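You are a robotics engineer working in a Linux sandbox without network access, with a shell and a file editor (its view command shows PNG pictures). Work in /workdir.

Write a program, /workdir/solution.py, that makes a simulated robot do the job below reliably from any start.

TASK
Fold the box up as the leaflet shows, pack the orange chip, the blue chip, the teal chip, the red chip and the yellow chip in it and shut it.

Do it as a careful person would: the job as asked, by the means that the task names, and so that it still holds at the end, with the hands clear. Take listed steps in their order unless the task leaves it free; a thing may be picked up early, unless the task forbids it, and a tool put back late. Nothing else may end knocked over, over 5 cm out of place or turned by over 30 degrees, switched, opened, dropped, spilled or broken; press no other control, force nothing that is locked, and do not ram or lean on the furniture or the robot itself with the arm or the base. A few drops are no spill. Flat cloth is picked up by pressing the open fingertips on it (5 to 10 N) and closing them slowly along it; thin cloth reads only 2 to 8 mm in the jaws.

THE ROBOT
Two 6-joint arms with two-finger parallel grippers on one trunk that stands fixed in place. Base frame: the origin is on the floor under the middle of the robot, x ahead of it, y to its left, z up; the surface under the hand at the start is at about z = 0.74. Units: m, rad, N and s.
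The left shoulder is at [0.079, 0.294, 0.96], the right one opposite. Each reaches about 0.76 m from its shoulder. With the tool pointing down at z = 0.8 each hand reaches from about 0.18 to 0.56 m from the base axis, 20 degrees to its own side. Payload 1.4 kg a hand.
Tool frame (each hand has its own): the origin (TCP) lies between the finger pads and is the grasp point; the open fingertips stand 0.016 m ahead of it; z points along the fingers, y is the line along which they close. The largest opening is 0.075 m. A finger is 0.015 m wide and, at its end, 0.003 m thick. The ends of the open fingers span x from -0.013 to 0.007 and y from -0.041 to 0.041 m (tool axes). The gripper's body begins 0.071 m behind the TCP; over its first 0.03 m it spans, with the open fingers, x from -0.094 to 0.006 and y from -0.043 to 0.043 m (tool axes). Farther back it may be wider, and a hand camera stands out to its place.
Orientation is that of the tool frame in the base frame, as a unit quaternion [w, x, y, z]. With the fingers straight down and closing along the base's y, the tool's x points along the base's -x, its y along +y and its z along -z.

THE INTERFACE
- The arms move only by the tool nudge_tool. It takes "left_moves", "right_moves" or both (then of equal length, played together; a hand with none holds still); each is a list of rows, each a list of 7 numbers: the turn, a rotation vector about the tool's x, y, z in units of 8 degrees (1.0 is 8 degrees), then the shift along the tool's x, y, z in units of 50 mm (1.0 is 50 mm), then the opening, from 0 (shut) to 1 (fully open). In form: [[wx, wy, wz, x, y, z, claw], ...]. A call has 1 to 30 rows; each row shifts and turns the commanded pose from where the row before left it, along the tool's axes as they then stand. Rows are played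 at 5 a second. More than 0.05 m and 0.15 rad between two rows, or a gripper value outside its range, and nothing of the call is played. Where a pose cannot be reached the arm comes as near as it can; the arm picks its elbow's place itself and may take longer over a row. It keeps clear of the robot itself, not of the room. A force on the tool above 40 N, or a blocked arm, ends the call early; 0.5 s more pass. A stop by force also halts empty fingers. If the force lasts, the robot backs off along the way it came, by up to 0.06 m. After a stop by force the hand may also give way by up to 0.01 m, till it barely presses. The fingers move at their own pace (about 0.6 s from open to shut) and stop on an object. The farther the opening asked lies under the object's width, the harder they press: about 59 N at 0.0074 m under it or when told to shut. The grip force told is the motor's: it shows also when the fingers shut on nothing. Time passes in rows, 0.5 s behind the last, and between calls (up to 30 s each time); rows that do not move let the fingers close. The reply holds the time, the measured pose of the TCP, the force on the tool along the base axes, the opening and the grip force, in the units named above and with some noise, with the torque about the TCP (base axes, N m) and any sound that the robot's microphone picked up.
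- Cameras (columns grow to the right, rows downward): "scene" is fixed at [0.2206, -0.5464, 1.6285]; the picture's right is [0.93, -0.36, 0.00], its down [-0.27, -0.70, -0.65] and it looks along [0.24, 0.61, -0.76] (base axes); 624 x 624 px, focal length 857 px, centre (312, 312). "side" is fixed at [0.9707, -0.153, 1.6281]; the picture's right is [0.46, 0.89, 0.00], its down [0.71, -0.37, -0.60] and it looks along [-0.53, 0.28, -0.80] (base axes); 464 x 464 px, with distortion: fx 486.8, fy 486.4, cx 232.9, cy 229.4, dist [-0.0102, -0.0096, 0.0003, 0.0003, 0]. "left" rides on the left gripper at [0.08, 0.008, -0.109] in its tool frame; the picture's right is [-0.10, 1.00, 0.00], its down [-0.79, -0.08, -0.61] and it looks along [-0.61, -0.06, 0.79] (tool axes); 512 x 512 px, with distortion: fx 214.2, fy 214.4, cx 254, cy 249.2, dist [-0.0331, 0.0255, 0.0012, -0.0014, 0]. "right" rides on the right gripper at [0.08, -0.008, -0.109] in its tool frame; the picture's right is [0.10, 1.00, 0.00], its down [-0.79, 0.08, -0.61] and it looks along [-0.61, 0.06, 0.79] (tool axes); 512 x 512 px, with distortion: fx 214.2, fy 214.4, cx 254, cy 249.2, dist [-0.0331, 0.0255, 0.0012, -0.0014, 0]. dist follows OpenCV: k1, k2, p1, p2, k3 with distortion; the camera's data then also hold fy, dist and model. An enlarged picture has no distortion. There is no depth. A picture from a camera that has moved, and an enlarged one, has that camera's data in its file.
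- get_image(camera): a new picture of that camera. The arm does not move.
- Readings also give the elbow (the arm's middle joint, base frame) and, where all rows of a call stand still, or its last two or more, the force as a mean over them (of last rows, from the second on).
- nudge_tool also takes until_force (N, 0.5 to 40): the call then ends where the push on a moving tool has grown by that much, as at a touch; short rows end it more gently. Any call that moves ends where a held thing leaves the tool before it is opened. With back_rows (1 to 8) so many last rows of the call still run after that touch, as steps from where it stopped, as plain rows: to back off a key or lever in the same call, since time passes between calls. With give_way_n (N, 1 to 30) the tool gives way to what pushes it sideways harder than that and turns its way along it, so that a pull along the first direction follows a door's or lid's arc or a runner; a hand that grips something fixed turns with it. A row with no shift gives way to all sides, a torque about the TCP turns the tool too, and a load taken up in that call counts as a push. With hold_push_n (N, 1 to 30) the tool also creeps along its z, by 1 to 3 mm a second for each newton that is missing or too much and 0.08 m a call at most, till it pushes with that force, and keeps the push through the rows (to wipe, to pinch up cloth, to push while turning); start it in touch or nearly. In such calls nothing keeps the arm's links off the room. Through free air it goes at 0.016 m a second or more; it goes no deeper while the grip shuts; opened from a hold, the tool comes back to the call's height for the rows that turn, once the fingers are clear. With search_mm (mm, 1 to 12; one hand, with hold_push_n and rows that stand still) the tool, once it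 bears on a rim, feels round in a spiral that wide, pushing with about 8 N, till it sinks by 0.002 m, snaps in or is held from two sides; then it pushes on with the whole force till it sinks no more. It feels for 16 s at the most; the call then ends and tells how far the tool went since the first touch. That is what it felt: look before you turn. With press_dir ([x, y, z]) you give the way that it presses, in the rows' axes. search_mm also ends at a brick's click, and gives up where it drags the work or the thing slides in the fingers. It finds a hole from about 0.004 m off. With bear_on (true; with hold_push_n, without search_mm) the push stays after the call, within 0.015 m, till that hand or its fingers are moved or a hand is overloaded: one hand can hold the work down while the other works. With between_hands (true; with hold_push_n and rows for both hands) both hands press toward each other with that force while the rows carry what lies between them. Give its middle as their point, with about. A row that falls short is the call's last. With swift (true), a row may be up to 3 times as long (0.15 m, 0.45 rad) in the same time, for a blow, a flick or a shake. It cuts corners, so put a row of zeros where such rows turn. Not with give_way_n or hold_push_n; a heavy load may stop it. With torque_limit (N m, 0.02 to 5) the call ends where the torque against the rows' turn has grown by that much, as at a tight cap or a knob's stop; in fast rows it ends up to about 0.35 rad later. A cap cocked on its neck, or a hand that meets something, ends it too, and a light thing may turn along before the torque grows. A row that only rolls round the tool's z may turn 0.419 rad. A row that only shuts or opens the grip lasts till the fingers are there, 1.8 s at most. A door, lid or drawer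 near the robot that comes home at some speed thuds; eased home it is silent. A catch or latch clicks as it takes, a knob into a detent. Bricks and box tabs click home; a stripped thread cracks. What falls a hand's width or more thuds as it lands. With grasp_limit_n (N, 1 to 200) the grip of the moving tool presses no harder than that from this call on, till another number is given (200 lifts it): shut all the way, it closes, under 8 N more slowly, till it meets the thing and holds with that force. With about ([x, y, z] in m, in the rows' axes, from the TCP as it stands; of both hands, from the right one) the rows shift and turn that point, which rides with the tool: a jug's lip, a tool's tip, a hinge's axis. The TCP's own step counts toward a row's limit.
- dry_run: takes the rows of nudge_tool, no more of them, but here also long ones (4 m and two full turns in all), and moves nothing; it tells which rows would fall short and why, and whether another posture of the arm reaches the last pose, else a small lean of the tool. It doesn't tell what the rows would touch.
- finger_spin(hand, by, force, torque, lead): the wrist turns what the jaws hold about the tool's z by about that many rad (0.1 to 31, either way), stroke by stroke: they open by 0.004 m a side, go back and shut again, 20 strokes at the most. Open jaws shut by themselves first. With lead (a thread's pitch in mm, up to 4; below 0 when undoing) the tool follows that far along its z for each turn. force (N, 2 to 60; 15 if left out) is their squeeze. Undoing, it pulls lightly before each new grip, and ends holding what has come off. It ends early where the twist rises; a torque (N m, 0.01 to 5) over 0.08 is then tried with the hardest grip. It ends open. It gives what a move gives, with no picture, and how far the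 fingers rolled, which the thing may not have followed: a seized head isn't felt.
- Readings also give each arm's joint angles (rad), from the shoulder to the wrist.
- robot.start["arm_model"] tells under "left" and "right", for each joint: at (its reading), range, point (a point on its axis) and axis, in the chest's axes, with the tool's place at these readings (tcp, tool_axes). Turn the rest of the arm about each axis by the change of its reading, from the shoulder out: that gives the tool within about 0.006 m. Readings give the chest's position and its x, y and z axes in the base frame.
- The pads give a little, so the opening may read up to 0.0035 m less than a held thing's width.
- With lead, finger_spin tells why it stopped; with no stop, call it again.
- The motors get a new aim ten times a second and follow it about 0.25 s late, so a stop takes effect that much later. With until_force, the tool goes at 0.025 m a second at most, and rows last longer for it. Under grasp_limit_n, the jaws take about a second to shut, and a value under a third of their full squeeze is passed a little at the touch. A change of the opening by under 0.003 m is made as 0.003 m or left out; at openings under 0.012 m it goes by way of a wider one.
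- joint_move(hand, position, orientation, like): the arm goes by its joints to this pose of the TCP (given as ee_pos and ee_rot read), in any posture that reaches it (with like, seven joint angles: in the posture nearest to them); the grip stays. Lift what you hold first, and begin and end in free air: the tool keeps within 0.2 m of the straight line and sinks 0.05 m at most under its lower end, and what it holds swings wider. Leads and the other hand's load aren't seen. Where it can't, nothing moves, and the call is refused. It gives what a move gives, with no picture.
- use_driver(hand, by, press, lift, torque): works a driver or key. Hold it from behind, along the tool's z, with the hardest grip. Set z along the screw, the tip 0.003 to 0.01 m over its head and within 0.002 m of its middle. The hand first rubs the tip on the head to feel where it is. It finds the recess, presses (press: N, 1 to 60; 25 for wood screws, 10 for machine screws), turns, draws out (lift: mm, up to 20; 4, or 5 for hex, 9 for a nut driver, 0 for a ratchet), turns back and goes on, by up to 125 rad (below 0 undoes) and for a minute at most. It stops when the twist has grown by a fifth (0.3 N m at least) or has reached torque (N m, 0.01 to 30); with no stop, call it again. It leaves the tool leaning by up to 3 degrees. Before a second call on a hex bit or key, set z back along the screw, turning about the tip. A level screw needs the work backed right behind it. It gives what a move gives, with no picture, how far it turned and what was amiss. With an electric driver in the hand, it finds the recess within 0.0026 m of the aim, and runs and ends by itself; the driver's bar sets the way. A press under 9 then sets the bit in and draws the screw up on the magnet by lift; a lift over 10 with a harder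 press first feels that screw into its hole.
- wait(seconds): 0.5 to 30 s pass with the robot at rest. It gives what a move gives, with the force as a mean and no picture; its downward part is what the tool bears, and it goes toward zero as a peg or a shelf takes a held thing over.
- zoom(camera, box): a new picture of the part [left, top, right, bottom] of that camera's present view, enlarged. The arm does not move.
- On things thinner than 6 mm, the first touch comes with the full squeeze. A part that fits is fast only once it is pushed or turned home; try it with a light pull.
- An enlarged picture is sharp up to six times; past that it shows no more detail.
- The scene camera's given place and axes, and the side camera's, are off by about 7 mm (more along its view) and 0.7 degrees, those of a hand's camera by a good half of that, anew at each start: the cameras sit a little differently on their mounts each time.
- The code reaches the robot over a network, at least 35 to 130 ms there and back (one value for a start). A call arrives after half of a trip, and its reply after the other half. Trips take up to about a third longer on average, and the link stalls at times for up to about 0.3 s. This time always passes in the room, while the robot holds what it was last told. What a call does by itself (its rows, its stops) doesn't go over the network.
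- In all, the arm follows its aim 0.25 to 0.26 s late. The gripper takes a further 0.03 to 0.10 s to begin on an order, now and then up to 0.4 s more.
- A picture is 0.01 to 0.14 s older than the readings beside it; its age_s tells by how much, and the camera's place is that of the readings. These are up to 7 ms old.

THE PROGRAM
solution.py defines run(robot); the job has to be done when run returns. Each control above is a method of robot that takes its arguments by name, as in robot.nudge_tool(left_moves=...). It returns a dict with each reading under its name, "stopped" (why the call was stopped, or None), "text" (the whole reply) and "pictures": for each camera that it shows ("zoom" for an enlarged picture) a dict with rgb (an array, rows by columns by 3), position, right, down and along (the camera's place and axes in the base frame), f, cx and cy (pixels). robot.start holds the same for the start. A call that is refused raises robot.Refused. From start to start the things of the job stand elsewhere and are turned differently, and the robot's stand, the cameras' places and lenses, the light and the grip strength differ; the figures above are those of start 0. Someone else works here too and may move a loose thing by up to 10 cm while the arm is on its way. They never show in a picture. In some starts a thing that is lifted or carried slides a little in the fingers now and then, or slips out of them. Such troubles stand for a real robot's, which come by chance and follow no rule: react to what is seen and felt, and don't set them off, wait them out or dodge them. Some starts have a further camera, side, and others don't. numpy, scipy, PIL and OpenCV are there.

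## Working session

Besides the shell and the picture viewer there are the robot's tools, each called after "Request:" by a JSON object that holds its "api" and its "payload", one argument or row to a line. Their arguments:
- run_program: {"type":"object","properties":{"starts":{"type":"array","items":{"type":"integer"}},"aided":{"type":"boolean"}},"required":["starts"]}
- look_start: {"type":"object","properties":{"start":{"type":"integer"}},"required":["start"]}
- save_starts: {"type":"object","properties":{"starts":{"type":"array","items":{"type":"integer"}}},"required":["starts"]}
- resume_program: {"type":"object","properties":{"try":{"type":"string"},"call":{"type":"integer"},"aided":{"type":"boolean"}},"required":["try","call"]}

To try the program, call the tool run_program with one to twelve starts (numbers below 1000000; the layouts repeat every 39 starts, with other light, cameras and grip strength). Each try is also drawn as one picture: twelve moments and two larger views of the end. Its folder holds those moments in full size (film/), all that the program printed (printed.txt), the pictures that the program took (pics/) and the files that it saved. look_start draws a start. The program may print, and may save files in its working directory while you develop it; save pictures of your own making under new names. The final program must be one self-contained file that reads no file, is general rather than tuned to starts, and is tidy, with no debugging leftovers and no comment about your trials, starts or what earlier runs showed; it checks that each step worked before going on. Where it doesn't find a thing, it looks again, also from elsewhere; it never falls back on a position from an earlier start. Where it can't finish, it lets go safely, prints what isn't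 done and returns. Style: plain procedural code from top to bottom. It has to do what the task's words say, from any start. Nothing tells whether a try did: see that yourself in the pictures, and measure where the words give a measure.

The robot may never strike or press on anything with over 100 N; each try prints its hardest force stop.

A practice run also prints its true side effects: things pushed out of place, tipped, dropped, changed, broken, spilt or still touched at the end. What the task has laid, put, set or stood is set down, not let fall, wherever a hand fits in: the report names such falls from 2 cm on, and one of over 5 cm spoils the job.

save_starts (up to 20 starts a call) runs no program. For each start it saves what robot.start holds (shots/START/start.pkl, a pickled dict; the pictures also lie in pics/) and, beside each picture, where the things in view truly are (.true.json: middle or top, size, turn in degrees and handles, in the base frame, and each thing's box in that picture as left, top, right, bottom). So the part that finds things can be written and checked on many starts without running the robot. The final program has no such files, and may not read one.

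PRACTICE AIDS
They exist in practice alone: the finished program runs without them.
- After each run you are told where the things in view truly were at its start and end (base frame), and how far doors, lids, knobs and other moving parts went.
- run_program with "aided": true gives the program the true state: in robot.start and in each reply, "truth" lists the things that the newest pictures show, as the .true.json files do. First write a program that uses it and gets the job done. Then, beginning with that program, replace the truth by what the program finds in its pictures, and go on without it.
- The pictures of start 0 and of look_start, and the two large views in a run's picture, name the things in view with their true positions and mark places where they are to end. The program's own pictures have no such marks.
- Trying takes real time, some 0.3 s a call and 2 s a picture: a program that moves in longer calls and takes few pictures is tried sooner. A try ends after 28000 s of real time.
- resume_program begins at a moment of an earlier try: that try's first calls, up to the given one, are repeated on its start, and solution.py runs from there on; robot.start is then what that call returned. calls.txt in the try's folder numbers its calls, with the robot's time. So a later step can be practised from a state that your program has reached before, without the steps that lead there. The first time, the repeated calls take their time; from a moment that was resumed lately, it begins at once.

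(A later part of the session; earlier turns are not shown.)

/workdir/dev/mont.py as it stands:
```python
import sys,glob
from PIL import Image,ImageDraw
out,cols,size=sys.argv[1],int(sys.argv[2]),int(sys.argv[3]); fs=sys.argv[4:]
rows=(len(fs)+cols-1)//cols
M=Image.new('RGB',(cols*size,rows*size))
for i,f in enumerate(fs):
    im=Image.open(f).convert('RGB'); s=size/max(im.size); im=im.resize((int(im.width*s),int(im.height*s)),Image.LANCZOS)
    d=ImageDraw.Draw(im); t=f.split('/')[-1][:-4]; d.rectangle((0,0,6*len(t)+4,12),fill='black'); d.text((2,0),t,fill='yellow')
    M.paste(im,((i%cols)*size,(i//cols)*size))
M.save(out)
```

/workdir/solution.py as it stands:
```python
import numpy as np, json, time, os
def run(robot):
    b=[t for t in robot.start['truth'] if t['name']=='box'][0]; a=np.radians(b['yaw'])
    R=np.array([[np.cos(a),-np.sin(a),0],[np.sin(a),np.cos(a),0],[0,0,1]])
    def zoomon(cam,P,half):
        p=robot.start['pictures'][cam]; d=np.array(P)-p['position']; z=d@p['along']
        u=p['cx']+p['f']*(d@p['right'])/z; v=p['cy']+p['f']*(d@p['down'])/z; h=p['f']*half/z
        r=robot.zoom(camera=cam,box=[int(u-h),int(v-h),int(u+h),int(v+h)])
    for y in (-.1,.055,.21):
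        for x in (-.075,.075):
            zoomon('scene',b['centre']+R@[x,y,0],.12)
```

```bash
cd /workdir
cat > dev/base.py <<'E'
import math
import numpy as np
import cv2
from scipy.spatial.transform import Rotation

TABLE = 0.74
CARD = 0.003
UP = np.array([0.0, 0.0, 1.0])


def unit(v):
    v = np.asarray(v, float)
    return v / np.linalg.norm(v)


def turn(vec):
    return cv2.Rodrigues(np.asarray(vec, float))[0]


def turn_of(R):
    return Rotation.from_matrix(R).as_rotvec()


def frame(R=np.eye(3), p=(0, 0, 0)):
    T = np.eye(4)
    T[:3, :3], T[:3, 3] = R, p
    return T


def inverse(T):
    return frame(T[:3, :3].T, -T[:3, :3].T @ T[:3, 3])


def apply(T, pts):
    return np.asarray(pts, float) @ T[:3, :3].T + T[:3, 3]


def hinge(point, axis, angle):
    R = turn(np.asarray(axis, float) * angle)
    return frame(R, point - R @ point)


def flat_pose(x, y, yaw, z=TABLE + CARD / 2):
    return frame(turn(UP * yaw), (x, y, z))


def read_pose(reply, hand):
    w, x, y, z = reply[hand + "_ee_rot"]
    return frame(Rotation.from_quat([x, y, z, w]).as_matrix(), reply[hand + "_ee_pos"])


def make_panels():
    """name: (parent, point on the crease, crease axis, outline); the flat blank in m, x right, y to the lid."""
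    def whole(half):
        return half + [(-x, y) for x, y in half[::-1]]
    panels = {
        "base": (None, (0, 0), (1, 0), whole([(96.5, -69), (96.5, 69)])),
        "front": ("base", (0, -69), (-1, 0), whole([(97.9, -114.2), (97.9, -76), (96.5, -69)])),
        "top": ("front", (0, -114.2), (-1, 0), whole([(93.3, -120.9), (93.6, -114.2)])),
        "inner": ("top", (0, -120.9), (-1, 0), whole([(35.2, -162.5), (37, -165.5), (68.8, -165.5), (70.6, -162.5),
                                                      (90.9, -162.5), (93.3, -120.9)])),
        "back": ("base", (0, 69), (1, 0), whole([(96.5, 69), (96.5, 114)])),
        "lid": ("back", (0, 114), (1, 0), whole([(92.5, 114), (92.5, 242.2)])),
        "flap": ("lid", (0, 242.2), (1, 0), whole([(87.3, 242.2), (75.8, 278.8)])),
    }
    for tag, s in (("R", 1), ("L", -1)):
        def own(pts):
            return [(s * x, y) for x, y in pts][::s]
        panels["side" + tag] = ("base", (s * 96.5, 0), (0, -s), own([(96.5, -65.8), (141.5, -65.8), (141.5, 65.8), (96.5, 65.8)]))
        panels["fear" + tag] = ("side" + tag, (0, -65.6), (-1, 0),
                                own([(99.8, -123.4), (129.4, -123.4), (139.4, -103.8), (139.4, -65.6), (99.8, -65.6)]))
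        panels["bear" + tag] = ("side" + tag, (0, 65.6), (1, 0),
                                own([(99.8, 65.6), (139.6, 65.6), (139.6, 98.1), (129.6, 117.9), (99.8, 117.9)]))
        panels["wing" + tag] = ("lid", (s * 92.3, 0), (0, -s),
                                own([(92.3, 120.2), (99, 121.7), (106.5, 127), (114.1, 135), (129.3, 162.1), (129.3, 221.1), (92.3, 235.5)]))
    return {n: (par, np.r_[pt, 0] / 1000, np.r_[ax, 0.0], np.array(poly) / 1000) for n, (par, pt, ax, poly) in panels.items()}


PANELS = make_panels()
CREASES = [n for n in PANELS if n != "base"]
SLOTS = [np.array([(s * 34.7, -64.2), (s * 71.6, -64.2), (s * 71.6, -59.8), (s * 34.7, -59.8)][::-s]) / 1000 for s in (1, -1)]


def panel_frames(pose, angles):
    """For each panel, the map from flat-blank coordinates to the base frame."""
    out = {}
    for name, (parent, point, axis, _) in PANELS.items():
        out[name] = pose if parent is None else out[parent] @ hinge(point, axis, angles.get(name, 0.0))
    return out


def camera_pose(pic):
    R = np.array([pic["right"], pic["down"], pic["along"]], float).T
    u, _, vt = np.linalg.svd(R)
    return frame(u @ vt, pic["position"])


def project(pic, pts):
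    """Pixel (column, row) of points given in the camera's own axes."""
    z = np.maximum(pts[..., 2], 1e-3)
    x, y = pts[..., 0] / z, pts[..., 1] / z
    if "dist" in pic:
        k1, k2, p1, p2, k3 = pic["dist"]
        x, y = np.clip(x, -2, 2), np.clip(y, -2, 2)
        r2 = x * x + y * y
        g = 1 + r2 * (k1 + r2 * (k2 + r2 * k3))
        x, y = x * g + 2 * p1 * x * y + p2 * (r2 + 2 * x * x), y * g + p1 * (r2 + 2 * y * y) + 2 * p2 * x * y
    return np.stack([pic["cx"] - 0.5 + pic["f"] * x, pic["cy"] - 0.5 + pic.get("fy", pic["f"]) * y], -1)


def arm_pose(model, q):
    """Tool pose in the chest's axes for seven joint readings, and each joint's present point and axis."""
    T, joints = np.eye(4), []
    for at, point, axis, angle in zip(model["at"], model["point"], model["axis"], q):
        point, axis = np.array(point), np.array(axis)
        if axis.any():
            axis = unit(axis)
            joints.append((apply(T, point), T[:3, :3] @ axis))
            T = T @ hinge(point, axis, angle - at)
    u, _, vt = np.linalg.svd(np.array(model["tool_axes"]).T)
    return T @ frame(u @ vt, model["tcp"]), joints


def tool_axes(heading, pitch=0.0, lean=0.0):
    """Fingers down with the camera looking toward heading; pitch swings the tips that way, lean to its left."""
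    down = np.array([[-1.0, 0, 0], [0, 1, 0], [0, 0, -1]])
    return turn(UP * heading) @ turn([lean, 0, 0]) @ turn([0, -pitch, 0]) @ down
E
cat > dev/mv0.py <<'E'
import pickle
S = {}
def setup(robot):
    S.update(robot=robot, last=robot.start, aim={h: read_pose(robot.start, h) for h in ("left", "right")},
             claw={h: (robot.start[h+"_finger_gap"]/0.075 if robot.start[h+"_grip_force"]<5 else 0) for h in ("left", "right")}, log=[])
    for h in S["claw"]: S["claw"][h]=float(np.clip(S["claw"][h],0,1))

def rows_to(a, b, c0, c1, step, swing):
    w = turn_of(a[:3, :3].T @ b[:3, :3])
    n = max(1, math.ceil(np.linalg.norm(b[:3, 3] - a[:3, 3]) / step), math.ceil(np.linalg.norm(w) / swing))
    return [(frame(a[:3, :3] @ turn(w * k / n), a[:3, 3] + (b[:3, 3] - a[:3, 3]) * k / n), c0 + (c1 - c0) * k / n) for k in range(1, n + 1)]

def move(hand, poses, claw=None, step=0.03, swing=0.12, **kw):
    if isinstance(poses, np.ndarray): poses = [poses]
    claws = claw if isinstance(claw, (list, tuple, np.ndarray)) else [S["claw"][hand] if claw is None else claw] * len(poses)
    path, a, c = [], S["aim"][hand], claws[0]
    for b, c1 in zip(poses, claws):
        path += rows_to(a, b, c, c1, step, swing); a, c = b, c1
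    for i in range(0, len(path), 30):
        rows, a = [], S["aim"][hand]
        for b, c in path[i:i + 30]:
            d = inverse(a) @ b
            rows.append([*map(float, turn_of(d[:3, :3]) / math.radians(8)), *map(float, d[:3, 3] / 0.05), float(np.clip(c,0,1))]); a = b
        r = S["last"] = S["robot"].nudge_tool(**{hand + "_moves": rows}, **kw)
        S["aim"][hand], S["claw"][hand] = a, float(np.clip(c,0,1))
        if r["stopped"]:
            S["aim"][hand] = read_pose(r, hand); break
    return r

def snap(cam, tag=""):
    r = S["robot"].get_image(camera=cam)
    S["log"].append(dict(tag=tag, cam=cam, pic=r["pictures"][cam], state={k: v for k, v in S["last"].items() if k != "pictures"}, truth=r.get("truth")))
    return r["pictures"][cam]

def zoom_on(cam, P, half):
    p = S.setdefault("fixed", {}).get(cam) or S["robot"].start["pictures"].get(cam) or S["robot"].get_image(camera=cam)["pictures"][cam]
    S["fixed"][cam] = p
    c = apply(inverse(camera_pose(p)), P); u, v = project(p, c); h = max(p["f"] * half / c[2], 20); n = p["rgb"].shape[0]
    u, v = np.clip([u, v], h, n - h)
    return S["robot"].zoom(camera=cam, box=[int(u - h), int(v - h), int(u + h), int(v + h)])

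def dump():
    pickle.dump(dict(log=S["log"], start=S["robot"].start), open("log.pkl", "wb"))

def true_box(r):
    b = [t for t in r["truth"] if t["name"] == "box"][0]
    return flat_pose(*b["centre"][:2], math.radians(b["yaw"]))

def tell(tag, hand="left"):
    r = S["last"]; T = read_pose(r, hand)
    parts = {t["name"][4:].replace("left ","L").replace("right ","R"): t["now"] for t in r.get("truth", []) if "now" in t and abs(t["now"]) > .5}
    b = [(t["centre"], t["yaw"], t["tilt"]) for t in r.get("truth", []) if t["name"] == "box"]
    print(tag, "t", r["time"], "err", np.round((T[:3, 3] - S["aim"][hand][:3, 3]) * 1000, 1), "z", r[hand+"_ee_pos"][2], "F", r.get(hand + "_mean force", r[hand + "_contact_force"]), "gap", r[hand + "_finger_gap"], r[hand+"_grip_force"], r["stopped"] or "", parts, *b, r.get("sound", ""))
E
cat > dev/e1.py <<'E'
def run(robot):
    setup(robot); B = true_box(robot.start); rng = np.random.default_rng(1); D = math.radians
    move("right", frame(tool_axes(0), (0.3, -0.3, 0.95)))
    for hand in ("left", "right"):
        sh = np.array([0.06, 0.3 if hand == "left" else -0.3])
        for i in range(22):
            for k in range(50):
                p = apply(B, [rng.uniform(-.1, .1), rng.uniform(-.13, .2), rng.uniform(.04, .14)])
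                az = math.atan2(*(p[:2] - sh)[::-1])
                T = frame(tool_axes(az + D(rng.uniform(-90, 90)), D(rng.uniform(-30, 35)), D(rng.uniform(-30, 30))), p)
                d = inverse(S["aim"][hand]) @ T
                if np.linalg.norm(p[:2] - sh) > .52: continue
                r = robot.dry_run(**{hand + "_moves": [[*map(float, turn_of(d[:3, :3]) / D(8)), *map(float, d[:3, 3] / .05), 1]]})
                if "short" not in r["text"]: break
            move(hand, [T, T, T], 1); tell(i, hand); snap(hand)
        move(hand, frame(tool_axes(0), (0.3, sh[1], 0.95)))
    dump()
E
cat > dev/b.sh <<'E'
#!/bin/bash
cd /workdir/dev; for f in "$@"; do cat $f.py; echo; echo; done > ../solution.py; python3 -m py_compile ../solution.py
E
chmod +x dev/b.sh; dev/b.sh base mv0 e1
```

```text
(no output)
```

Request:
{"api": "run_program", "payload": {
  "starts": [12,37],
  "aided": true
}}

```text
start 12: the program ran to its end; ended at 159 s after 151 calls; force stops 0; side effects: none; picture: runs/006_start12/film.png
truly, at the start (base frame, m): box middle [0.392, 0.09, 0.741], turned 3.0 degrees; orange chip middle [0.257, -0.189, 0.757], turned -89.0 degrees; box inside top [0.392, 0.092, 0.743], turned 3.0 degrees; blue chip middle [0.297, -0.281, 0.757], turned -94.0 degrees; teal chip middle [0.345, -0.193, 0.757], turned -92.0 degrees; red chip middle [0.385, -0.284, 0.757], turned -88.0 degrees; yellow chip middle [0.433, -0.196, 0.757], turned -95.0 degrees; chip board middle [0.343, -0.238, 0.744], turned -92.0 degrees; box left front ear middle [0.278, -0.011, 0.741], turned to -0.0 degrees (shut 90.0, open 0.0); box left side middle [0.273, 0.083, 0.741], turned to 0.0 degrees (shut 90.0, open 0.0); box front wall middle [0.397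, -0.002, 0.741], turned to -0.0 degrees (shut 90.0, open 0.0); box wall top middle [0.398, -0.028, 0.741], turned to -0.0 degrees (shut 90.0, open 0.0); box inner wall middle [0.4, -0.053, 0.741], turned to 0.0 degrees (shut 90.0, open 0.0); box left back ear middle [0.268, 0.174, 0.741], turned to 0.0 degrees (shut 90.0, open 0.0); yellow cloth middle [0.461, -0.409, 0.757], its own corners [[0.449, -0.427, 0.754], [0.337, -0.405, 0.749], [0.501, -0.349, 0.741], [0.576, -0.455, 0.741]], 28% lying open; box back wall middle [0.386, 0.182, 0.741], turned to -0.0 degrees (shut 90.0, open 0.0)
truly, at the end (base frame, m): box middle [0.392, 0.09, 0.741], turned 3.0 degrees; orange chip middle [0.257, -0.189, 0.757], turned -89.0 degrees; box inside top [0.392, 0.092, 0.743], turned 3.0 degrees; blue chip middle [0.297, -0.281, 0.757], turned -94.0 degrees; teal chip middle [0.345, -0.193, 0.757], turned -92.0 degrees; red chip middle [0.385, -0.284, 0.757], turned -88.0 degrees; yellow chip middle [0.433, -0.196, 0.757], turned -95.0 degrees; chip board middle [0.343, -0.238, 0.744], turned -92.0 degrees; box left lid wing middle [0.273, 0.264, 0.741], turned to 0.0 degrees (shut 90.0, open 0.0); box lid middle [0.381, 0.268, 0.741], turned to 0.0 degrees (shut 90.0, open 0.0); box lid flap middle [0.377, 0.35, 0.741], turned to 0.0 degrees (shut 90.0, open 0.0); box left back ear middle [0.268, 0.174, 0.741], turned to 0.0 degrees (shut 90.0, open 0.0); box back wall middle [0.386, 0.182, 0.741], turned to -0.0 degrees (shut 90.0, open 0.0); yellow cloth middle [0.461, -0.409, 0.757], its own corners [[0.449, -0.427, 0.754], [0.337, -0.405, 0.749], [0.501, -0.349, 0.741], [0.576, -0.455, 0.741]], 28% lying open; box right lid wing middle [0.49, 0.277, 0.741], turned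 to 0.0 degrees (shut 90.0, open 0.0); box left side middle [0.273, 0.083, 0.741], turned to 0.0 degrees (shut 90.0, open 0.0)
truly, parts that move: box left front ear turns from 90 (shut) to 0 (open) degrees: -0 at the start, -0 to -0 on the way, -0 at the end; box left side turns from 90 (shut) to 0 (open) degrees: 0 at the start, 0 to 0 on the way, 0 at the end; box front wall turns from 90 (shut) to 0 (open) degrees: -0 at the start, -0 to -0 on the way, -0 at the end; box wall top turns from 90 (shut) to 0 (open) degrees: -0 at the start, -0 to -0 on the way, -0 at the end; box inner wall turns from 90 (shut) to 0 (open) degrees: 0 at the start, 0 to 0 on the way, 0 at the end; box left back ear turns from 90 (shut) to 0 (open) degrees: 0 at the start, 0 to 0 on the way, 0 at the end; box back wall turns from 90 (shut) to 0 (open) degrees: -0 at the start, -0 to -0 on the way, -0 at the end; box lid turns from 90 (shut) to 0 (open) degrees: 0 at the start, 0 to 0 on the way, 0 at the end
([0.392, 0.09, 0.741], 3.0, 0) 
0 t 87.4 err [-2.5 -2.   0.1] z 0.8378 F [-1.89, -2.24, 0.05] gap 0.075 0.1  {} ([0.392, 0.09, 0.741], 3.0, 0) 
1 t 90.4 err [2.  0.3 1. ] z 0.8017 F [-3.16, -2.2, 0.63] gap 0.075 0.1  {} ([0.392, 0.09, 0.741], 3.0, 0) 
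2 t 92.7 err [-0.8  3.6 -0.3] z 0.7906 F [-2.2, -4.3, -0.4] gap 0.075 0.0  {} ([0.392, 0.09, 0.741], 3.0, 0) 
3 t 94.8 err [-3.6 -4.9 -4.7] z 0.8509 F [1.09, 1.57, -0.29] gap 0.075 0.0  {} ([0.392, 0.09, 0.741], 3.0, 0) 
4 t 97.6 err [-0.2 -6.6  2.2] z 0.83 F [-1.67, -3.51, 0.66] gap 0.075 0.0  {} ([0.392, 0.09, 0.741], 3.0, 0) 
5 t 100.1 err [ 1.4 -4.6 -1.5] z 0.7893 F [-3.24, -2.31, 0.46] gap 0.075 0.0  {} ([0.392, 0.09, 0.741], 3.0, 0) 
6 t 102.7 err [-2.1 -1.4  1.7] z 0.8171 F [-1.88, -3.12, 0.39] gap 0.075 0.1  {} ([0.392, 0.09, 0.741], 3.0, 0) 
7 t 105.1 err [ 1.8 -4.2  0.1] z 0.8215 F [-2.3, -2.13, 0.49] gap 0.075 0.0  {} ([0.392, 0.09, 0.741], 3.0, 0) 
8 t 110.6 err [-1.6 -1.1 -0.9] z 0.8017 F [-1.62, -4.09, 0.49] gap 0.075 0.1  {} ([0.392, 0.09, 0.741], 3.0, 0) 
9 t 114.6 err [ 2.1 -2.8  0.6] z 0.8315 F [-3.22, -2.89, 0.42] gap 0.075 0.1  {} ([0.392, 0.09, 0.741], 3.0, 0) 
10 t 117.5 err [ 2.  -6.9 -2.7] z 0.8616 F [-4.9, -2.08, -0.43] gap 0.075 0.1  {} ([0.392, 0.09, 0.741], 3.0, 0) 
11 t 120.7 err [-0.4 -5.3 -2.7] z 0.878 F [1.28, 2.54, -0.5] gap 0.075 0.0  {} ([0.392, 0.09, 0.741], 3.0, 0) 
12 t 123.3 err [-0.5 -0.7  1.2] z 0.7964 F [-0.53, -2.76, 0.8] gap 0.075 0.0  {} ([0.392, 0.09, 0.741], 3.0, 0) 
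13 t 126.1 err [ 1.5 -3.2  0.1] z 0.8127 F [-3.87, -3.95, 0.6] gap 0.075 0.0  {} ([0.392, 0.09, 0.741], 3.0, 0) 
14 t 130.2 err [ 2.1 -7.5 -1.6] z 0.8577 F [3.03, 3.91, -0.69] gap 0.075 0.1  {} ([0.392, 0.09, 0.741], 3.0, 0) 
15 t 133.3 err [-0.4 -0.6  1.4] z 0.8084 F [-0.7, -2.94, 0.85] gap 0.075 0.1  {} ([0.392, 0.09, 0.741], 3.0, 0) 
16 t 137.2 err [ 0.2 -6.6 -3. ] z 0.8502 F [3.83, 4.24, 0.05] gap 0.075 0.1  {} ([0.392, 0.09, 0.741], 3.0, 0) 
17 t 139.6 err [ 2.2 -3.3  2.2] z 0.8372 F [-3.46, -5.03, 0.03] gap 0.075 0.1  {} ([0.392, 0.09, 0.741], 3.0, 0) 
18 t 143.3 err [-3.4 -4.7 -4.1] z 0.7848 F [2.45, 0.54, -1.9] gap 0.075 0.0  {} ([0.392, 0.09, 0.741], 3.0, 0) 
19 t 147.4 err [-3.1 -4.8 -2.9] z 0.8311 F [-0.06, 0.13, 0.45] gap 0.075 0.0  {} ([0.392, 0.09, 0.741], 3.0, 0) 
20 t 150.9 err [-2.3 -5.1 -4.5] z 0.854 F [1.52, 2.73, -0.61] gap 0.075 0.1  {} ([0.392, 0.09, 0.741], 3.0, 0) 
21 t 155.7 err [-1.4 -7.  -4.6] z 0.8419 F [3.66, 2.03, -0.92] gap 0.075 0.1  {} ([0.392, 0.09, 0.741], 3.0, 0)

start 37: the program ran to its end; ended at 156 s after 156 calls; force stops 0; side effects: none; picture: runs/006_start37/film.png
truly, at the start (base frame, m): box middle [0.449, 0.077, 0.741], turned -19.0 degrees; orange chip middle [0.282, -0.195, 0.757], turned -84.0 degrees; box inside top [0.45, 0.079, 0.743], turned -19.0 degrees; blue chip middle [0.33, -0.282, 0.757], turned -89.0 degrees; teal chip middle [0.37, -0.19, 0.757], turned -87.0 degrees; red chip middle [0.418, -0.278, 0.757], turned -83.0 degrees; yellow chip middle [0.457, -0.185, 0.757], turned -90.0 degrees; chip board middle [0.372, -0.235, 0.744], turned -87.0 degrees; box left front ear middle [0.306, 0.026, 0.741], turned to -0.0 degrees (shut 90.0, open 0.0); box left side middle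 [0.336, 0.115, 0.741], turned to 0.0 degrees (shut 90.0, open 0.0); box front wall middle [0.42, -0.01, 0.741], turned to -0.0 degrees (shut 90.0, open 0.0); box wall top middle [0.412, -0.034, 0.741], turned to -0.0 degrees (shut 90.0, open 0.0); box inner wall middle [0.404, -0.058, 0.741], turned to 0.0 degrees (shut 90.0, open 0.0); box left back ear middle [0.365, 0.201, 0.741], turned to 0.0 degrees (shut 90.0, open 0.0); yellow cloth middle [0.511, -0.409, 0.757], its own corners [[0.499, -0.427, 0.754], [0.387, -0.405, 0.749], [0.551, -0.349, 0.741], [0.626, -0.455, 0.741]], 28% lying open; box back wall middle [0.478, 0.164, 0.741], turned to -0.0 degrees (shut 90.0, open 0.0)
truly, at the end (base frame, m): box middle [0.449, 0.077, 0.741], turned -19.0 degrees; orange chip middle [0.282, -0.195, 0.757], turned -84.0 degrees; box inside top [0.45, 0.079, 0.743], turned -19.0 degrees; blue chip middle [0.33, -0.282, 0.757], turned -89.0 degrees; teal chip middle [0.37, -0.19, 0.757], turned -87.0 degrees; red chip middle [0.418, -0.278, 0.757], turned -83.0 degrees; yellow chip middle [0.457, -0.185, 0.757], turned -90.0 degrees; chip board middle [0.372, -0.235, 0.744], turned -87.0 degrees; box left lid wing middle [0.403, 0.283, 0.741], turned to 0.0 degrees (shut 90.0, open 0.0); box left back ear middle [0.365, 0.201, 0.741], turned to 0.0 degrees (shut 90.0, open 0.0); box left side middle [0.336, 0.115, 0.741], turned to 0.0 degrees (shut 90.0, open 0.0); box lid middle [0.506, 0.246, 0.741], turned to 0.0 degrees (shut 90.0, open 0.0); box back wall middle [0.478, 0.164, 0.741], turned to -0.0 degrees (shut 90.0, open 0.0); yellow cloth middle [0.511, -0.409, 0.757], its own corners [[0.499, -0.427, 0.754], [0.387, -0.405, 0.749], [0.551, -0.349, 0.741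], [0.626, -0.455, 0.741]], 28% lying open; box lid flap middle [0.532, 0.324, 0.741], turned to 0.0 degrees (shut 90.0, open 0.0); box inner wall middle [0.404, -0.058, 0.741], turned to 0.0 degrees (shut 90.0, open 0.0)
truly, parts that move: box left front ear turns from 90 (shut) to 0 (open) degrees: -0 at the start, -0 to -0 on the way, -0 at the end; box left side turns from 90 (shut) to 0 (open) degrees: 0 at the start, 0 to 0 on the way, 0 at the end; box front wall turns from 90 (shut) to 0 (open) degrees: -0 at the start, -0 to -0 on the way, -0 at the end; box wall top turns from 90 (shut) to 0 (open) degrees: -0 at the start, -0 to -0 on the way, -0 at the end; box inner wall turns from 90 (shut) to 0 (open) degrees: 0 at the start, 0 to 0 on the way, 0 at the end; box left back ear turns from 90 (shut) to 0 (open) degrees: 0 at the start, 0 to 0 on the way, 0 at the end; box back wall turns from 90 (shut) to 0 (open) degrees: -0 at the start, -0 to -0 on the way, -0 at the end; box lid turns from 90 (shut) to 0 (open) degrees: 0 at the start, 0 to 0 on the way, 0 at the end
0.18] gap 0.0749 0.1  {} ([0.449, 0.077, 0.741], -19.0, 0) 
1 t 83.0 err [ 1.4 -0.5  2.4] z 0.7932 F [-3.58, -1.97, 0.34] gap 0.0749 0.0  {} ([0.449, 0.077, 0.741], -19.0, 0) 
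2 t 85.4 err [-3.   2.6  1.6] z 0.817 F [-2.23, -4.07, 0.67] gap 0.0749 0.0  {} ([0.449, 0.077, 0.741], -19.0, 0) 
3 t 90.3 err [1.4 2.4 1.4] z 0.804 F [-2.17, -4.51, 0.73] gap 0.0749 0.1  {} ([0.449, 0.077, 0.741], -19.0, 0) 
4 t 93.8 err [-0.2  1.2  1.6] z 0.8325 F [-3.81, -4.03, -0.04] gap 0.0749 0.0  {} ([0.449, 0.077, 0.741], -19.0, 0) 
5 t 96.4 err [1.7 1.1 1.3] z 0.8656 F [-5.55, -2.55, -0.07] gap 0.0749 0.0  {} ([0.449, 0.077, 0.741], -19.0, 0) 
6 t 98.9 err [-1.7  2.7 -2.9] z 0.8778 F [1.51, 2.87, -0.51] gap 0.0749 0.0  {} ([0.449, 0.077, 0.741], -19.0, 0) 
7 t 102.2 err [ 2.1  0.7 -0.5] z 0.8121 F [-3.71, -3.61, 0.36] gap 0.0749 0.1  {} ([0.449, 0.077, 0.741], -19.0, 0) 
8 t 105.2 err [-3.2 -0.3 -3.4] z 0.8036 F [2.26, 5.31, -1.48] gap 0.0749 0.0  {} ([0.449, 0.077, 0.741], -19.0, 0) 
9 t 109.0 err [-1.9 -2.9 -3.4] z 0.8498 F [1.11, 1.28, -1.1] gap 0.0749 0.1  {} ([0.449, 0.077, 0.741], -19.0, 0) 
10 t 112.0 err [-1.4 -2.3 -2.8] z 0.7861 F [2.88, 1.4, -1.83] gap 0.0749 0.2  {} ([0.449, 0.077, 0.741], -19.0, 0) 
11 t 115.8 err [-4.1  0.2 -2.7] z 0.8313 F [2.88, 3.32, -0.67] gap 0.0749 0.0  {} ([0.449, 0.077, 0.741], -19.0, 0) 
12 t 119.2 err [-2.  -0.3 -2.9] z 0.8556 F [1.7, 2.59, -1.03] gap 0.0749 0.1  {} ([0.449, 0.077, 0.741], -19.0, 0) 
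13 t 123.8 err [-1.6 -0.9 -2.6] z 0.8439 F [4.01, 1.92, -0.81] gap 0.0749 0.0  {} ([0.449, 0.077, 0.741], -19.0, 0) 
14 t 125.7 err [-4.1  0.7  0.3] z 0.8018 F [-3.87, -1.78, 1.1] gap 0.0749 0.1  {} ([0.449, 0.077, 0.741], -19.0, 0) 
15 t 130.9 err [ 0.9  0.7 -2.1] z 0.8446 F [4.12, 2.9, -0.9] gap 0.0749 0.1  {} ([0.449, 0.077, 0.741], -19.0, 0) 
16 t 132.7 err [-2.1 -2.7 -2.4] z 0.8134 F [3.05, 1.99, -1.38] gap 0.0749 0.0  {} ([0.449, 0.077, 0.741], -19.0, 0) 
17 t 137.7 err [-1.2  2.7  1. ] z 0.8618 F [-3.49, -4.69, -0.04] gap 0.0749 0.0  {} ([0.449, 0.077, 0.741], -19.0, 0) 
18 t 142.4 err [-0.   0.4  1.8] z 0.8023 F [-3.15, -2.86, 0.31] gap 0.0749 0.1  {} ([0.449, 0.077, 0.741], -19.0, 0) 
19 t 144.9 err [-3.3  1.3 -1.9] z 0.873 F [2.86, 1.95, -0.5] gap 0.0749 0.0  {} ([0.449, 0.077, 0.741], -19.0, 0) 
20 t 150.5 err [-0.1  0.8  2.3] z 0.8534 F [-4.87, -3.79, -0.46] gap 0.0749 0.0  {} ([0.449, 0.077, 0.741], -19.0, 0) 
21 t 153.1 err [ 0.5  0.4 -0.2] z 0.8332 F [-2.9, -2.36, 0.07] gap 0.0749 0.1  {} ([0.449, 0.077, 0.741], -19.0, 0)
```

```bash
cd /workdir; cat > dev/see.py <<'E'
def outline_samples(spacing=0.004):
    """Points along the cut edges and creases of every panel: (panel, x, y, outward x, outward y, is a crease)."""
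    names, out = list(PANELS), []
    for k, (name, (parent, point, axis, poly)) in enumerate(PANELS.items()):
        lines = [(point, axis)] if parent else []
        kids = [(p, a, q) for par, p, a, q in PANELS.values() if par == name]
        for ring in [poly] + (SLOTS if name == "base" else []):
            for a, b in zip(ring, np.roll(ring, -1, 0)):
                length = np.linalg.norm(b - a)
                along = (b - a) / length
                n = int(length / spacing + 0.3)
                for t in (np.arange(n) + 0.5) / max(n, 1):
                    p = a + (b - a) * t
                    fold = -1
                    for j, other in enumerate(names):
                        par, pt, ax, q = PANELS[other]
                        if par and (other == name or par == name) and abs(along @ ax[:2]) > 0.99:
                            d = p - pt[:2]
                            if abs(d[0] * ax[1] - d[1] * ax[0]) < 0.0005 and abs(cv2.pointPolygonTest(np.float32(q * 1000), tuple(p * 1000), True)) < 0.6:
                                fold = j
                    out.append((k, *p, along[1], -along[0], fold))
    return np.array(out)


SAMPLES = outline_samples()
NAMES = list(PANELS)
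CHAIN = np.zeros((len(NAMES), len(NAMES)), bool)
for _k, _name in enumerate(NAMES):
    if PANELS[_name][0]:
        CHAIN[_k] = CHAIN[NAMES.index(PANELS[_name][0])]
        CHAIN[_k, _k] = True


def colour_planes(pic):
    """Log brightness and two log colour ratios of a picture."""
    if "planes" not in pic:
        g = np.log(cv2.GaussianBlur(pic["rgb"].astype(np.float32), (0, 0), 0.7) + 8)
        pic["planes"] = np.dstack([g.mean(2), g[..., 2] - g[..., 0], g[..., 1] - g[..., 0]])
    return pic["planes"]


def inside(poly, pts):
    x, y = pts[:, :1], pts[:, 1:2]
    (x0, y0), (x1, y1) = poly.T, np.roll(poly, -1, 0).T
    cross = ((y0 > y) != (y1 > y)) & (x < (x1 - x0) * (y - y0) / (y1 - y0 + 1e-12) + x0)
    return cross.sum(1) % 2 == 1


def sample_grid(img, uv):
    return cv2.remap(img, uv[..., 0].astype(np.float32), uv[..., 1].astype(np.float32), cv2.INTER_LINEAR, borderMode=cv2.BORDER_REPLICATE)


def fit_flat(pic, cam, box, ranges=(28, 20, 14, 9, 6, 4, 3, 2), prior=(0.1, 0.02)):
    """Camera pose that lays the flat blank's outline on the picture."""
    s = SAMPLES[SAMPLES[:, 5] < 0]
    pts = apply(box, np.c_[s[:, 1:3], np.full(len(s), CARD / 2)])
    out = np.c_[s[:, 3:5], np.zeros(len(s))] @ box[:3, :3].T
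    probe = s[:, 1:3] + 0.008 * s[:, 3:5]
    free = ~np.any([inside(p[3], probe) for p in PANELS.values()], 0)
    planes, size, cam0 = colour_planes(pic), pic["rgb"].shape[0], cam
    for reach in ranges:
        c = apply(inverse(cam), pts)
        uv = project(pic, c)
        side = np.cross(UP, out) @ cam[:3, :3]
        t = project(pic, c + 0.001 * side) - uv
        n = np.c_[t[:, 1], -t[:, 0]] / (np.linalg.norm(t, axis=1, keepdims=True) + 1e-9)
        n *= np.sign(np.sum(n * (project(pic, c + 0.001 * out @ cam[:3, :3]) - uv), 1))[:, None]
        ok = (c[:, 2] > 0.03) & (uv.min(1) > 4) & (uv.max(1) < size - 5) & (free | (reach <= 3))
        if ok.sum() < 20:
            return cam, 0, 0
        c, uv, n = c[ok], uv[ok], n[ok]
        w = 3 if reach > 6 else 1
        steps = np.arange(-reach - w, reach + w + 0.1, 0.5)
        prof = sample_grid(planes, uv[:, None] + steps[None, :, None] * n[:, None])
        k = 2 * w
        cum = np.cumsum(prof, 1)
        inner = (cum[:, k:-k] - prof[:, k:-k] - np.concatenate([np.zeros_like(cum[:, :1]), cum[:, :-2 * k - 1]], 1)) / k
        outer = (cum[:, 2 * k:] - cum[:, k:-k]) / k
        d = inner - outer
        level = np.percentile(planes[::4, ::4, 0], 70)
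        score = np.clip(d[..., 1], 0, .35) + (0.5 * np.clip(d[..., 0], 0, .6) if reach <= 6 else 0)
        score = score + 0.02 * (d[..., 1] + d[..., 0])
        score *= inner[..., 0] > level - 0.6
        if reach > 6:
            score *= outer[..., 0] > level - 0.8
        score *= np.exp(-0.5 * (steps[k:-k] / (1.5 * reach)) ** 2)
        best = score.argmax(1)
        off, top = steps[k:-k][best], score.max(1)
        good = top > 0.08
        J = np.stack([np.sum(n * (project(pic, c + 1e-5 * v) - uv), 1) / 1e-5 for v in np.eye(3)], 1)
        J = np.c_[np.cross(J, c), -J]
        x = np.zeros(6)
        e0 = inverse(cam0) @ cam
        e0 = np.r_[turn_of(e0[:3, :3]), e0[:3, 3]]
        P = np.diag(1 / np.repeat(prior, 3) ** 2)
        for scale in (1, 0.6, 0.4, 0.3, 0.25):
            sig = max(scale * reach, 0.6)
            wt = good / (1 + ((off - J @ x) / sig) ** 2) ** 2 / (2 * sig) ** 2
            x = np.linalg.solve(J.T @ (J * wt[:, None]) + P, J.T @ (wt * off) - P @ e0)
        cam = cam @ frame(turn(x[:3]), x[3:])
    hit = good & (abs(off - J @ x) < 1.0)
    return cam, hit.sum(), ok.sum()
E
cat > dev/dbg.py <<'E'
def draw(pic, cam, box, angles={}, colour=(0,255,0), im=None, z=CARD/2):
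    im = pic["rgb"].copy() if im is None else im
    F = panel_frames(box, angles)
    for k, n in enumerate(NAMES):
        s = SAMPLES[SAMPLES[:,0]==k]
        c = apply(inverse(cam) @ F[n], np.c_[s[:,1:3], np.full(len(s), z)])
        for u, v in project(pic, c[c[:,2]>.02]):
            if 0<=u<im.shape[1]-1 and 0<=v<im.shape[0]-1: cv2.circle(im,(int(u*4),int(v*4)),3,colour,-1,cv2.LINE_AA,2)
    return im
def grid(ims, cols, out, size=None):
    size = size or ims[0].shape[0]; rows=(len(ims)+cols-1)//cols; M=np.zeros((rows*size,cols*size,3),np.uint8)
    for i,im in enumerate(ims): M[i//cols*size:(i//cols+1)*size,i%cols*size:(i%cols+1)*size]=cv2.resize(im,(size,size),interpolation=cv2.INTER_AREA)
    cv2.imwrite(out,M[...,::-1])
np.set_printoptions(precision=2,suppress=True,linewidth=200)
E
cat > /tmp/a.py <<'E'
for f in 'base mv0 see dbg'.split(): exec(open(f'/workdir/dev/{f}.py').read())
import time
for run in ('006_start12','006_start37'):
    L=pickle.load(open(f'runs/{run}/log.pkl','rb')); B=true_box(L['start']); ims=[]; res=[]
    for e in L['log']:
        pic=e['pic']; c0=camera_pose(pic); t=time.time()
        c,h,n=fit_flat(pic,c0,B); T=read_pose(e['state'],e['cam']); Tt=c@inverse(c0)@T
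        if run.endswith('12'): print(e['cam'][0],h,n,np.degrees(turn_of(Tt[:3,:3]@T[:3,:3].T)),(Tt[:3,3]-T[:3,3])*1000)
        ims.append(draw(pic,c,B,im=draw(pic,c0,B,colour=(255,0,0)))); res.append((e['cam'],e['state'],c0,c,h,n))
    grid(ims[::4],4,f'/tmp/{run}.png',400); pickle.dump((L['start']['arm_model'],B,res),open(f'/tmp/{run}.pkl','wb'))
E
python3 /tmp/a.py
```

```text
l 182 226 [-2.28 -2.7  -1.97] [2.39 0.3  7.64]
l 323 511 [-3.93 -1.54 -0.69] [ 3.19 -3.05 -0.88]
l 248 290 [-1.09  1.5  -2.44] [-4.44 -2.49 -2.43]
l 202 243 [-3.03  0.77 -1.21] [-0.71 -1.2  -4.53]
l 298 319 [-1.88 -0.47 -2.69] [-0.98 -2.07  4.83]
l 292 318 [-2.56  0.93 -2.3 ] [-2.74 -3.36 -1.28]
l 167 291 [-3.65 -1.88 -0.62] [ 4.26 -2.82  0.53]
l 377 407 [-1.55  1.23 -2.44] [-6.32 -1.51 -0.32]
l 200 243 [-1.23 -0.27 -2.96] [-4.36 -0.25  2.41]
l 357 501 [-2.9  -2.87 -1.48] [ 2.98 -0.52  6.23]
l 205 296 [-1.56 -1.06 -3.09] [-0.78 -2.18  5.  ]
l 396 425 [-2.62 -2.97 -1.66] [4.46 1.86 4.54]
l 221 300 [-2.86  1.29 -1.62] [-1.58 -3.09 -3.24]
l 414 505 [-2.44 -0.61 -2.66] [-2.16 -3.18  4.31]
l 330 353 [-3.13 -2.34 -1.7 ] [ 3.23 -1.48  3.  ]
l 226 258 [-1.99  1.17 -2.42] [-1.72 -1.36 -1.15]
l 210 221 [-2.06 -0.27 -2.61] [-1.86 -0.47  1.13]
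l 365 456 [-3.16 -1.8  -1.7 ] [ 3.34 -0.97  1.42]
l 207 241 [-2.59  1.4  -1.63] [-2.87 -3.26 -2.07]
l 251 328 [-3.81 -1.86 -0.78] [ 4.21  0.92 -0.07]
l 256 294 [-1.85 -2.47 -2.81] [-0.44 -0.27  7.25]
l 285 464 [-3.91  0.41 -0.33] [-0.34 -4.28 -1.8 ]
r 424 505 [-0.79 -2.1  -0.53] [ 3.14  8.02 -0.81]
r 198 436 [-1.23 -2.42  0.31] [ 1.82  8.85 -5.54]
r 213 459 [ 0.73 -2.27  0.23] [ 1.19 11.37 -7.3 ]
r 377 511 [-0.84 -1.83 -0.31] [-2.06 10.3  -1.22]
r 305 391 [-0.97 -1.91 -0.77] [-4.    5.54 -2.44]
r 304 511 [-2.06 -1.43 -0.33] [-3.08  4.19 -0.26]
r 314 373 [-0.96 -1.87 -0.47] [-4.82  6.62 -2.69]
r 379 467 [-1.68 -1.75 -0.09] [-1.51  4.76 -1.85]
r 201 291 [-0.1  -2.95  0.89] [ 8.42  8.58 -1.82]
r 363 508 [-0.95 -2.44 -0.08] [ 0.84  9.42 -4.03]
r 455 511 [-2.   -1.15 -0.27] [-1.5   5.34 -1.21]
r 396 419 [-1.14 -1.42 -0.7 ] [-4.05  8.16 -0.64]
r 230 424 [-0.51 -2.03 -0.14] [ 0.88  8.22 -2.3 ]
r 169 450 [ 0.88 -2.19 -0.03] [ 3.83  6.04 -6.31]
r 203 213 [-1.93 -1.81 -0.97] [-2.69  2.3  -4.82]
r 296 453 [-0.62 -2.03 -0.35] [-1.52  7.95 -2.77]
r 296 383 [-1.04 -2.31 -0.13] [ 3.08  7.48 -3.6 ]
r 347 414 [-0.85 -2.33 -0.38] [ 2.72  8.55 -3.66]
r 275 421 [-1.88 -2.12 -0.38] [ 5.62  2.76 -7.62]
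r 366 426 [-0.87 -1.95 -0.2 ] [ 1.69  8.48 -2.6 ]
r 332 511 [-1.09 -1.49 -0.65] [-2.78  6.94 -0.75]
r 402 511 [-1.58 -1.78 -0.3 ] [ 3.67  6.75 -4.04]
```

View /tmp/006_start12.png

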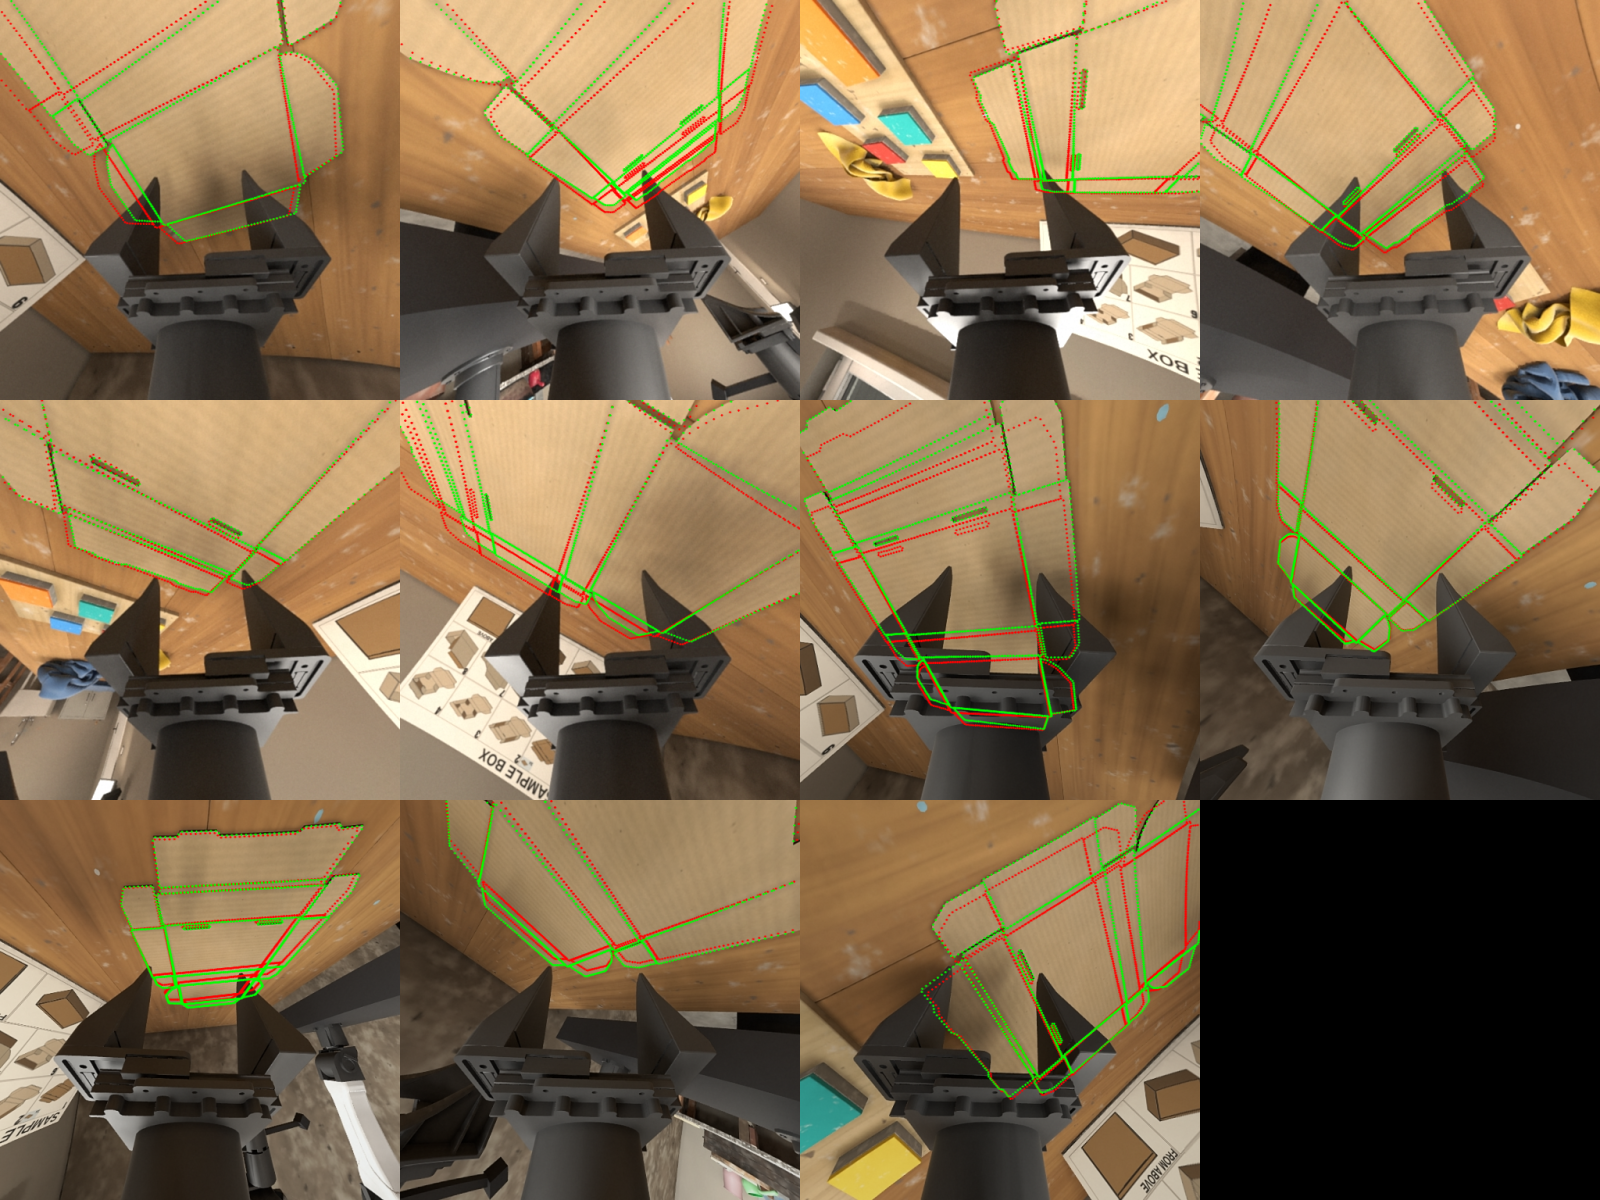

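```bash
cd /workdir; cat > /tmp/a.py <<'E'
for f in 'base mv0 see dbg'.split(): exec(open(f'/workdir/dev/{f}.py').read())
from scipy.optimize import least_squares
IDX=[0,1,3,4,5,6]
def grav(model,q):
    T,J=arm_pose(model,q); pts=[(1.47,(J[1][0]+J[2][0])/2,2),(0.98,(J[2][0]+J[3][0])/2,3),(0.47,J[4][0],4),(0.4,J[5][0],5),(0.7,apply(T,[-.04,0,-.1]),6)]
    return np.array([sum(J[j][1]@np.cross(p-J[j][0],[0,0,-9.81*m]) for m,p,k in pts if j<k) for j in range(6)])
for run in ('006_start12','006_start37'):
  M,B,res=pickle.load(open(f'/tmp/{run}.pkl','rb'))
  for hand in ('left','right'):
    R=[r for r in res if r[0]==hand and r[4]>150]; m=M[hand]; C=frame(p=[0,0,.96])
    Q=[np.array(r[1][hand+'_joint angles']) for r in R]; G=[grav(m,q) for q in Q]
    fk=[C@arm_pose(m,q)[0] for q in Q]; rd=[read_pose(r[1],hand) for r in R]
    print(run,hand,'fk-read',np.abs([(a[:3,3]-b[:3,3])*1000 for a,b in zip(fk,rd)]).max(0), 'mount',np.mean([(inverse(b)@r[2])[:3,3]*1000 for b,r in zip(rd,R)],0),np.std([(inverse(b)@r[2])[:3,3]*1000 for b,r in zip(rd,R)],0))
    for mode in (0,1,2):
      def f(x):
        out=[]
        for r,q,g,a,b in zip(R,Q,G,fk,rd):
            q2=q.copy(); q2[IDX]+=x[:6]+(mode>0)*x[15:21]*g+(mode>1)*x[21:27]*np.tanh(g/.05)
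            T=C@arm_pose(m,q2)[0]@inverse(a)@b; cam=T@frame(turn(x[6:9]),x[9:12])@inverse(b)@r[2]
            W=frame(turn(UP*x[14]),[x[12],x[13],0]); ct=B@W@inverse(B)@r[3]
            Tt=ct@inverse(cam)@T
            out.append(np.r_[np.degrees(turn_of(Tt[:3,:3]@T[:3,:3].T))*3,(Tt[:3,3]-T[:3,3])*1000])
        return np.r_[np.ravel(out),x[:6]/.05,x[6:9]/.01,x[9:12]/.004,x[12:14]/.001,x[14]/.005,x[15:]/.02]
      s=least_squares(f,np.zeros(27),loss='soft_l1'); o=s.fun[:len(R)*6].reshape(-1,6)
      print('  mode',mode,'rms deg',o[:,:3].std(0)/3,'mm',o[:,3:].std(0),'off',np.degrees(s.x[:6]),'mnt',np.degrees(s.x[6:9]),s.x[9:12]*1000)
      if mode: print('        ',np.degrees(s.x[15:21]),np.degrees(s.x[21:27]))
E
python3 /tmp/a.py
```

```text
006_start12 left fk-read [0.5  0.55 0.55] mount [  80.63    6.94 -109.66] [1.12 0.78 0.45]
  mode 0 rms deg [0.31 0.3  0.16] mm [0.75 1.03 1.11] off [-0.57  0.1   0.54 -2.22 -2.59 -2.39] mnt [ 0.08 -0.13  0.09] [ 0.68 -1.38 -5.16]
  mode 1 rms deg [0.22 0.18 0.16] mm [0.67 0.82 1.02] off [-0.6  -0.95 -0.36 -1.93 -2.59 -2.42] mnt [ 0.   -0.08  0.09] [ 0.61 -0.86 -2.46]
         [0.   0.06 0.18 0.58 0.57 0.05] [0. 0. 0. 0. 0. 0.]
  mode 2 rms deg [0.24 0.17 0.16] mm [0.65 0.83 1.01] off [-0.6  -0.85 -0.29 -1.93 -2.59 -2.42] mnt [ 0.01 -0.09  0.09] [ 0.59 -0.88 -2.41]
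         [0.   0.06 0.18 0.45 0.39 0.01] [-0.   -0.13 -0.05  0.07  0.04  0.21]
006_start12 right fk-read [0.72 0.51 0.61] mount [  80.29   -7.51 -110.6 ] [0.7  0.52 0.43]
  mode 0 rms deg [0.58 0.22 0.24] mm [1.13 1.06 1.26] off [ 0.75  0.52  0.26 -1.22  2.59  0.15] mnt [-0.44 -0.18 -0.04] [-4.28  3.7  -1.13]
  mode 1 rms deg [0.45 0.15 0.22] mm [0.86 1.18 1.2 ] off [ 0.83  0.46 -0.58 -1.08  2.51  0.09] mnt [-0.34 -0.18 -0.03] [-4.09  3.27  0.5 ]
         [-0.    0.01  0.07  0.79  0.49 -0.05] [0. 0. 0. 0. 0. 0.]
  mode 2 rms deg [0.43 0.15 0.21] mm [0.78 1.16 1.16] off [ 0.84  0.48 -0.58 -1.09  2.5   0.11] mnt [-0.32 -0.19 -0.03] [-4.09  3.19  0.53]
         [-0.   -0.    0.09  0.53 -0.61 -0.01] [-0.    0.08 -0.09  0.16  0.27 -0.24]
006_start37 left fk-read [0.47 0.54 0.93] mount [  78.73    7.34 -109.18] [0.89 1.39 0.5 ]
  mode 0 rms deg [0.52 0.86 0.18] mm [3.53 2.6  4.06] off [-0.17  0.55 -0.2   2.13  1.23 -2.77] mnt [-0.   -0.24  0.08] [-1.92 -0.48  1.3 ]
  mode 1 rms deg [0.48 0.78 0.18] mm [3.16 2.26 3.75] off [-0.2  -0.56 -2.67  2.24  1.2  -2.86] mnt [-0.03 -0.23  0.08] [-2.5  -0.4   4.32]
         [ 0.    0.06  0.51  0.74 -0.06 -0.06] [0. 0. 0. 0. 0. 0.]
  mode 2 rms deg [0.47 0.76 0.18] mm [3.03 2.25 3.78] off [-0.22 -0.42 -2.41  2.19  1.25 -2.86] mnt [ 0.02 -0.19  0.08] [-2.37 -0.63  4.35]
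         [-0.    0.06  0.51  0.49  0.81 -0.02] [ 0.   -0.07 -0.31  0.23 -0.2  -0.33]
006_start37 right fk-read [0.57 0.6  0.48] mount [  80.27   -8.51 -110.91] [0.81 0.52 0.41]
  mode 0 rms deg [0.18 0.24 0.23] mm [1.03 0.86 1.53] off [-0.51  0.15  0.9  -1.46 -1.11  1.2 ] mnt [-0.47  0.06  0.04] [ 1.76  1.75 -0.1 ]
  mode 1 rms deg [0.18 0.18 0.23] mm [0.79 0.86 1.46] off [-0.5  -0.18  0.29 -1.41 -1.16  1.22] mnt [-0.36  0.06  0.04] [1.89 1.55 1.08]
         [ 0.    0.03  0.06  0.58  0.33 -0.01] [0. 0. 0. 0. 0. 0.]
  mode 2 rms deg [0.19 0.17 0.23] mm [0.76 0.82 1.48] off [-0.51 -0.14  0.24 -1.47 -1.16  1.21] mnt [-0.36  0.05  0.04] [1.87 1.52 1.05]
         [ 0.    0.02  0.07  0.4  -0.24 -0.  ] [-0.   -0.02  0.04  0.13  0.14 -0.05]
```

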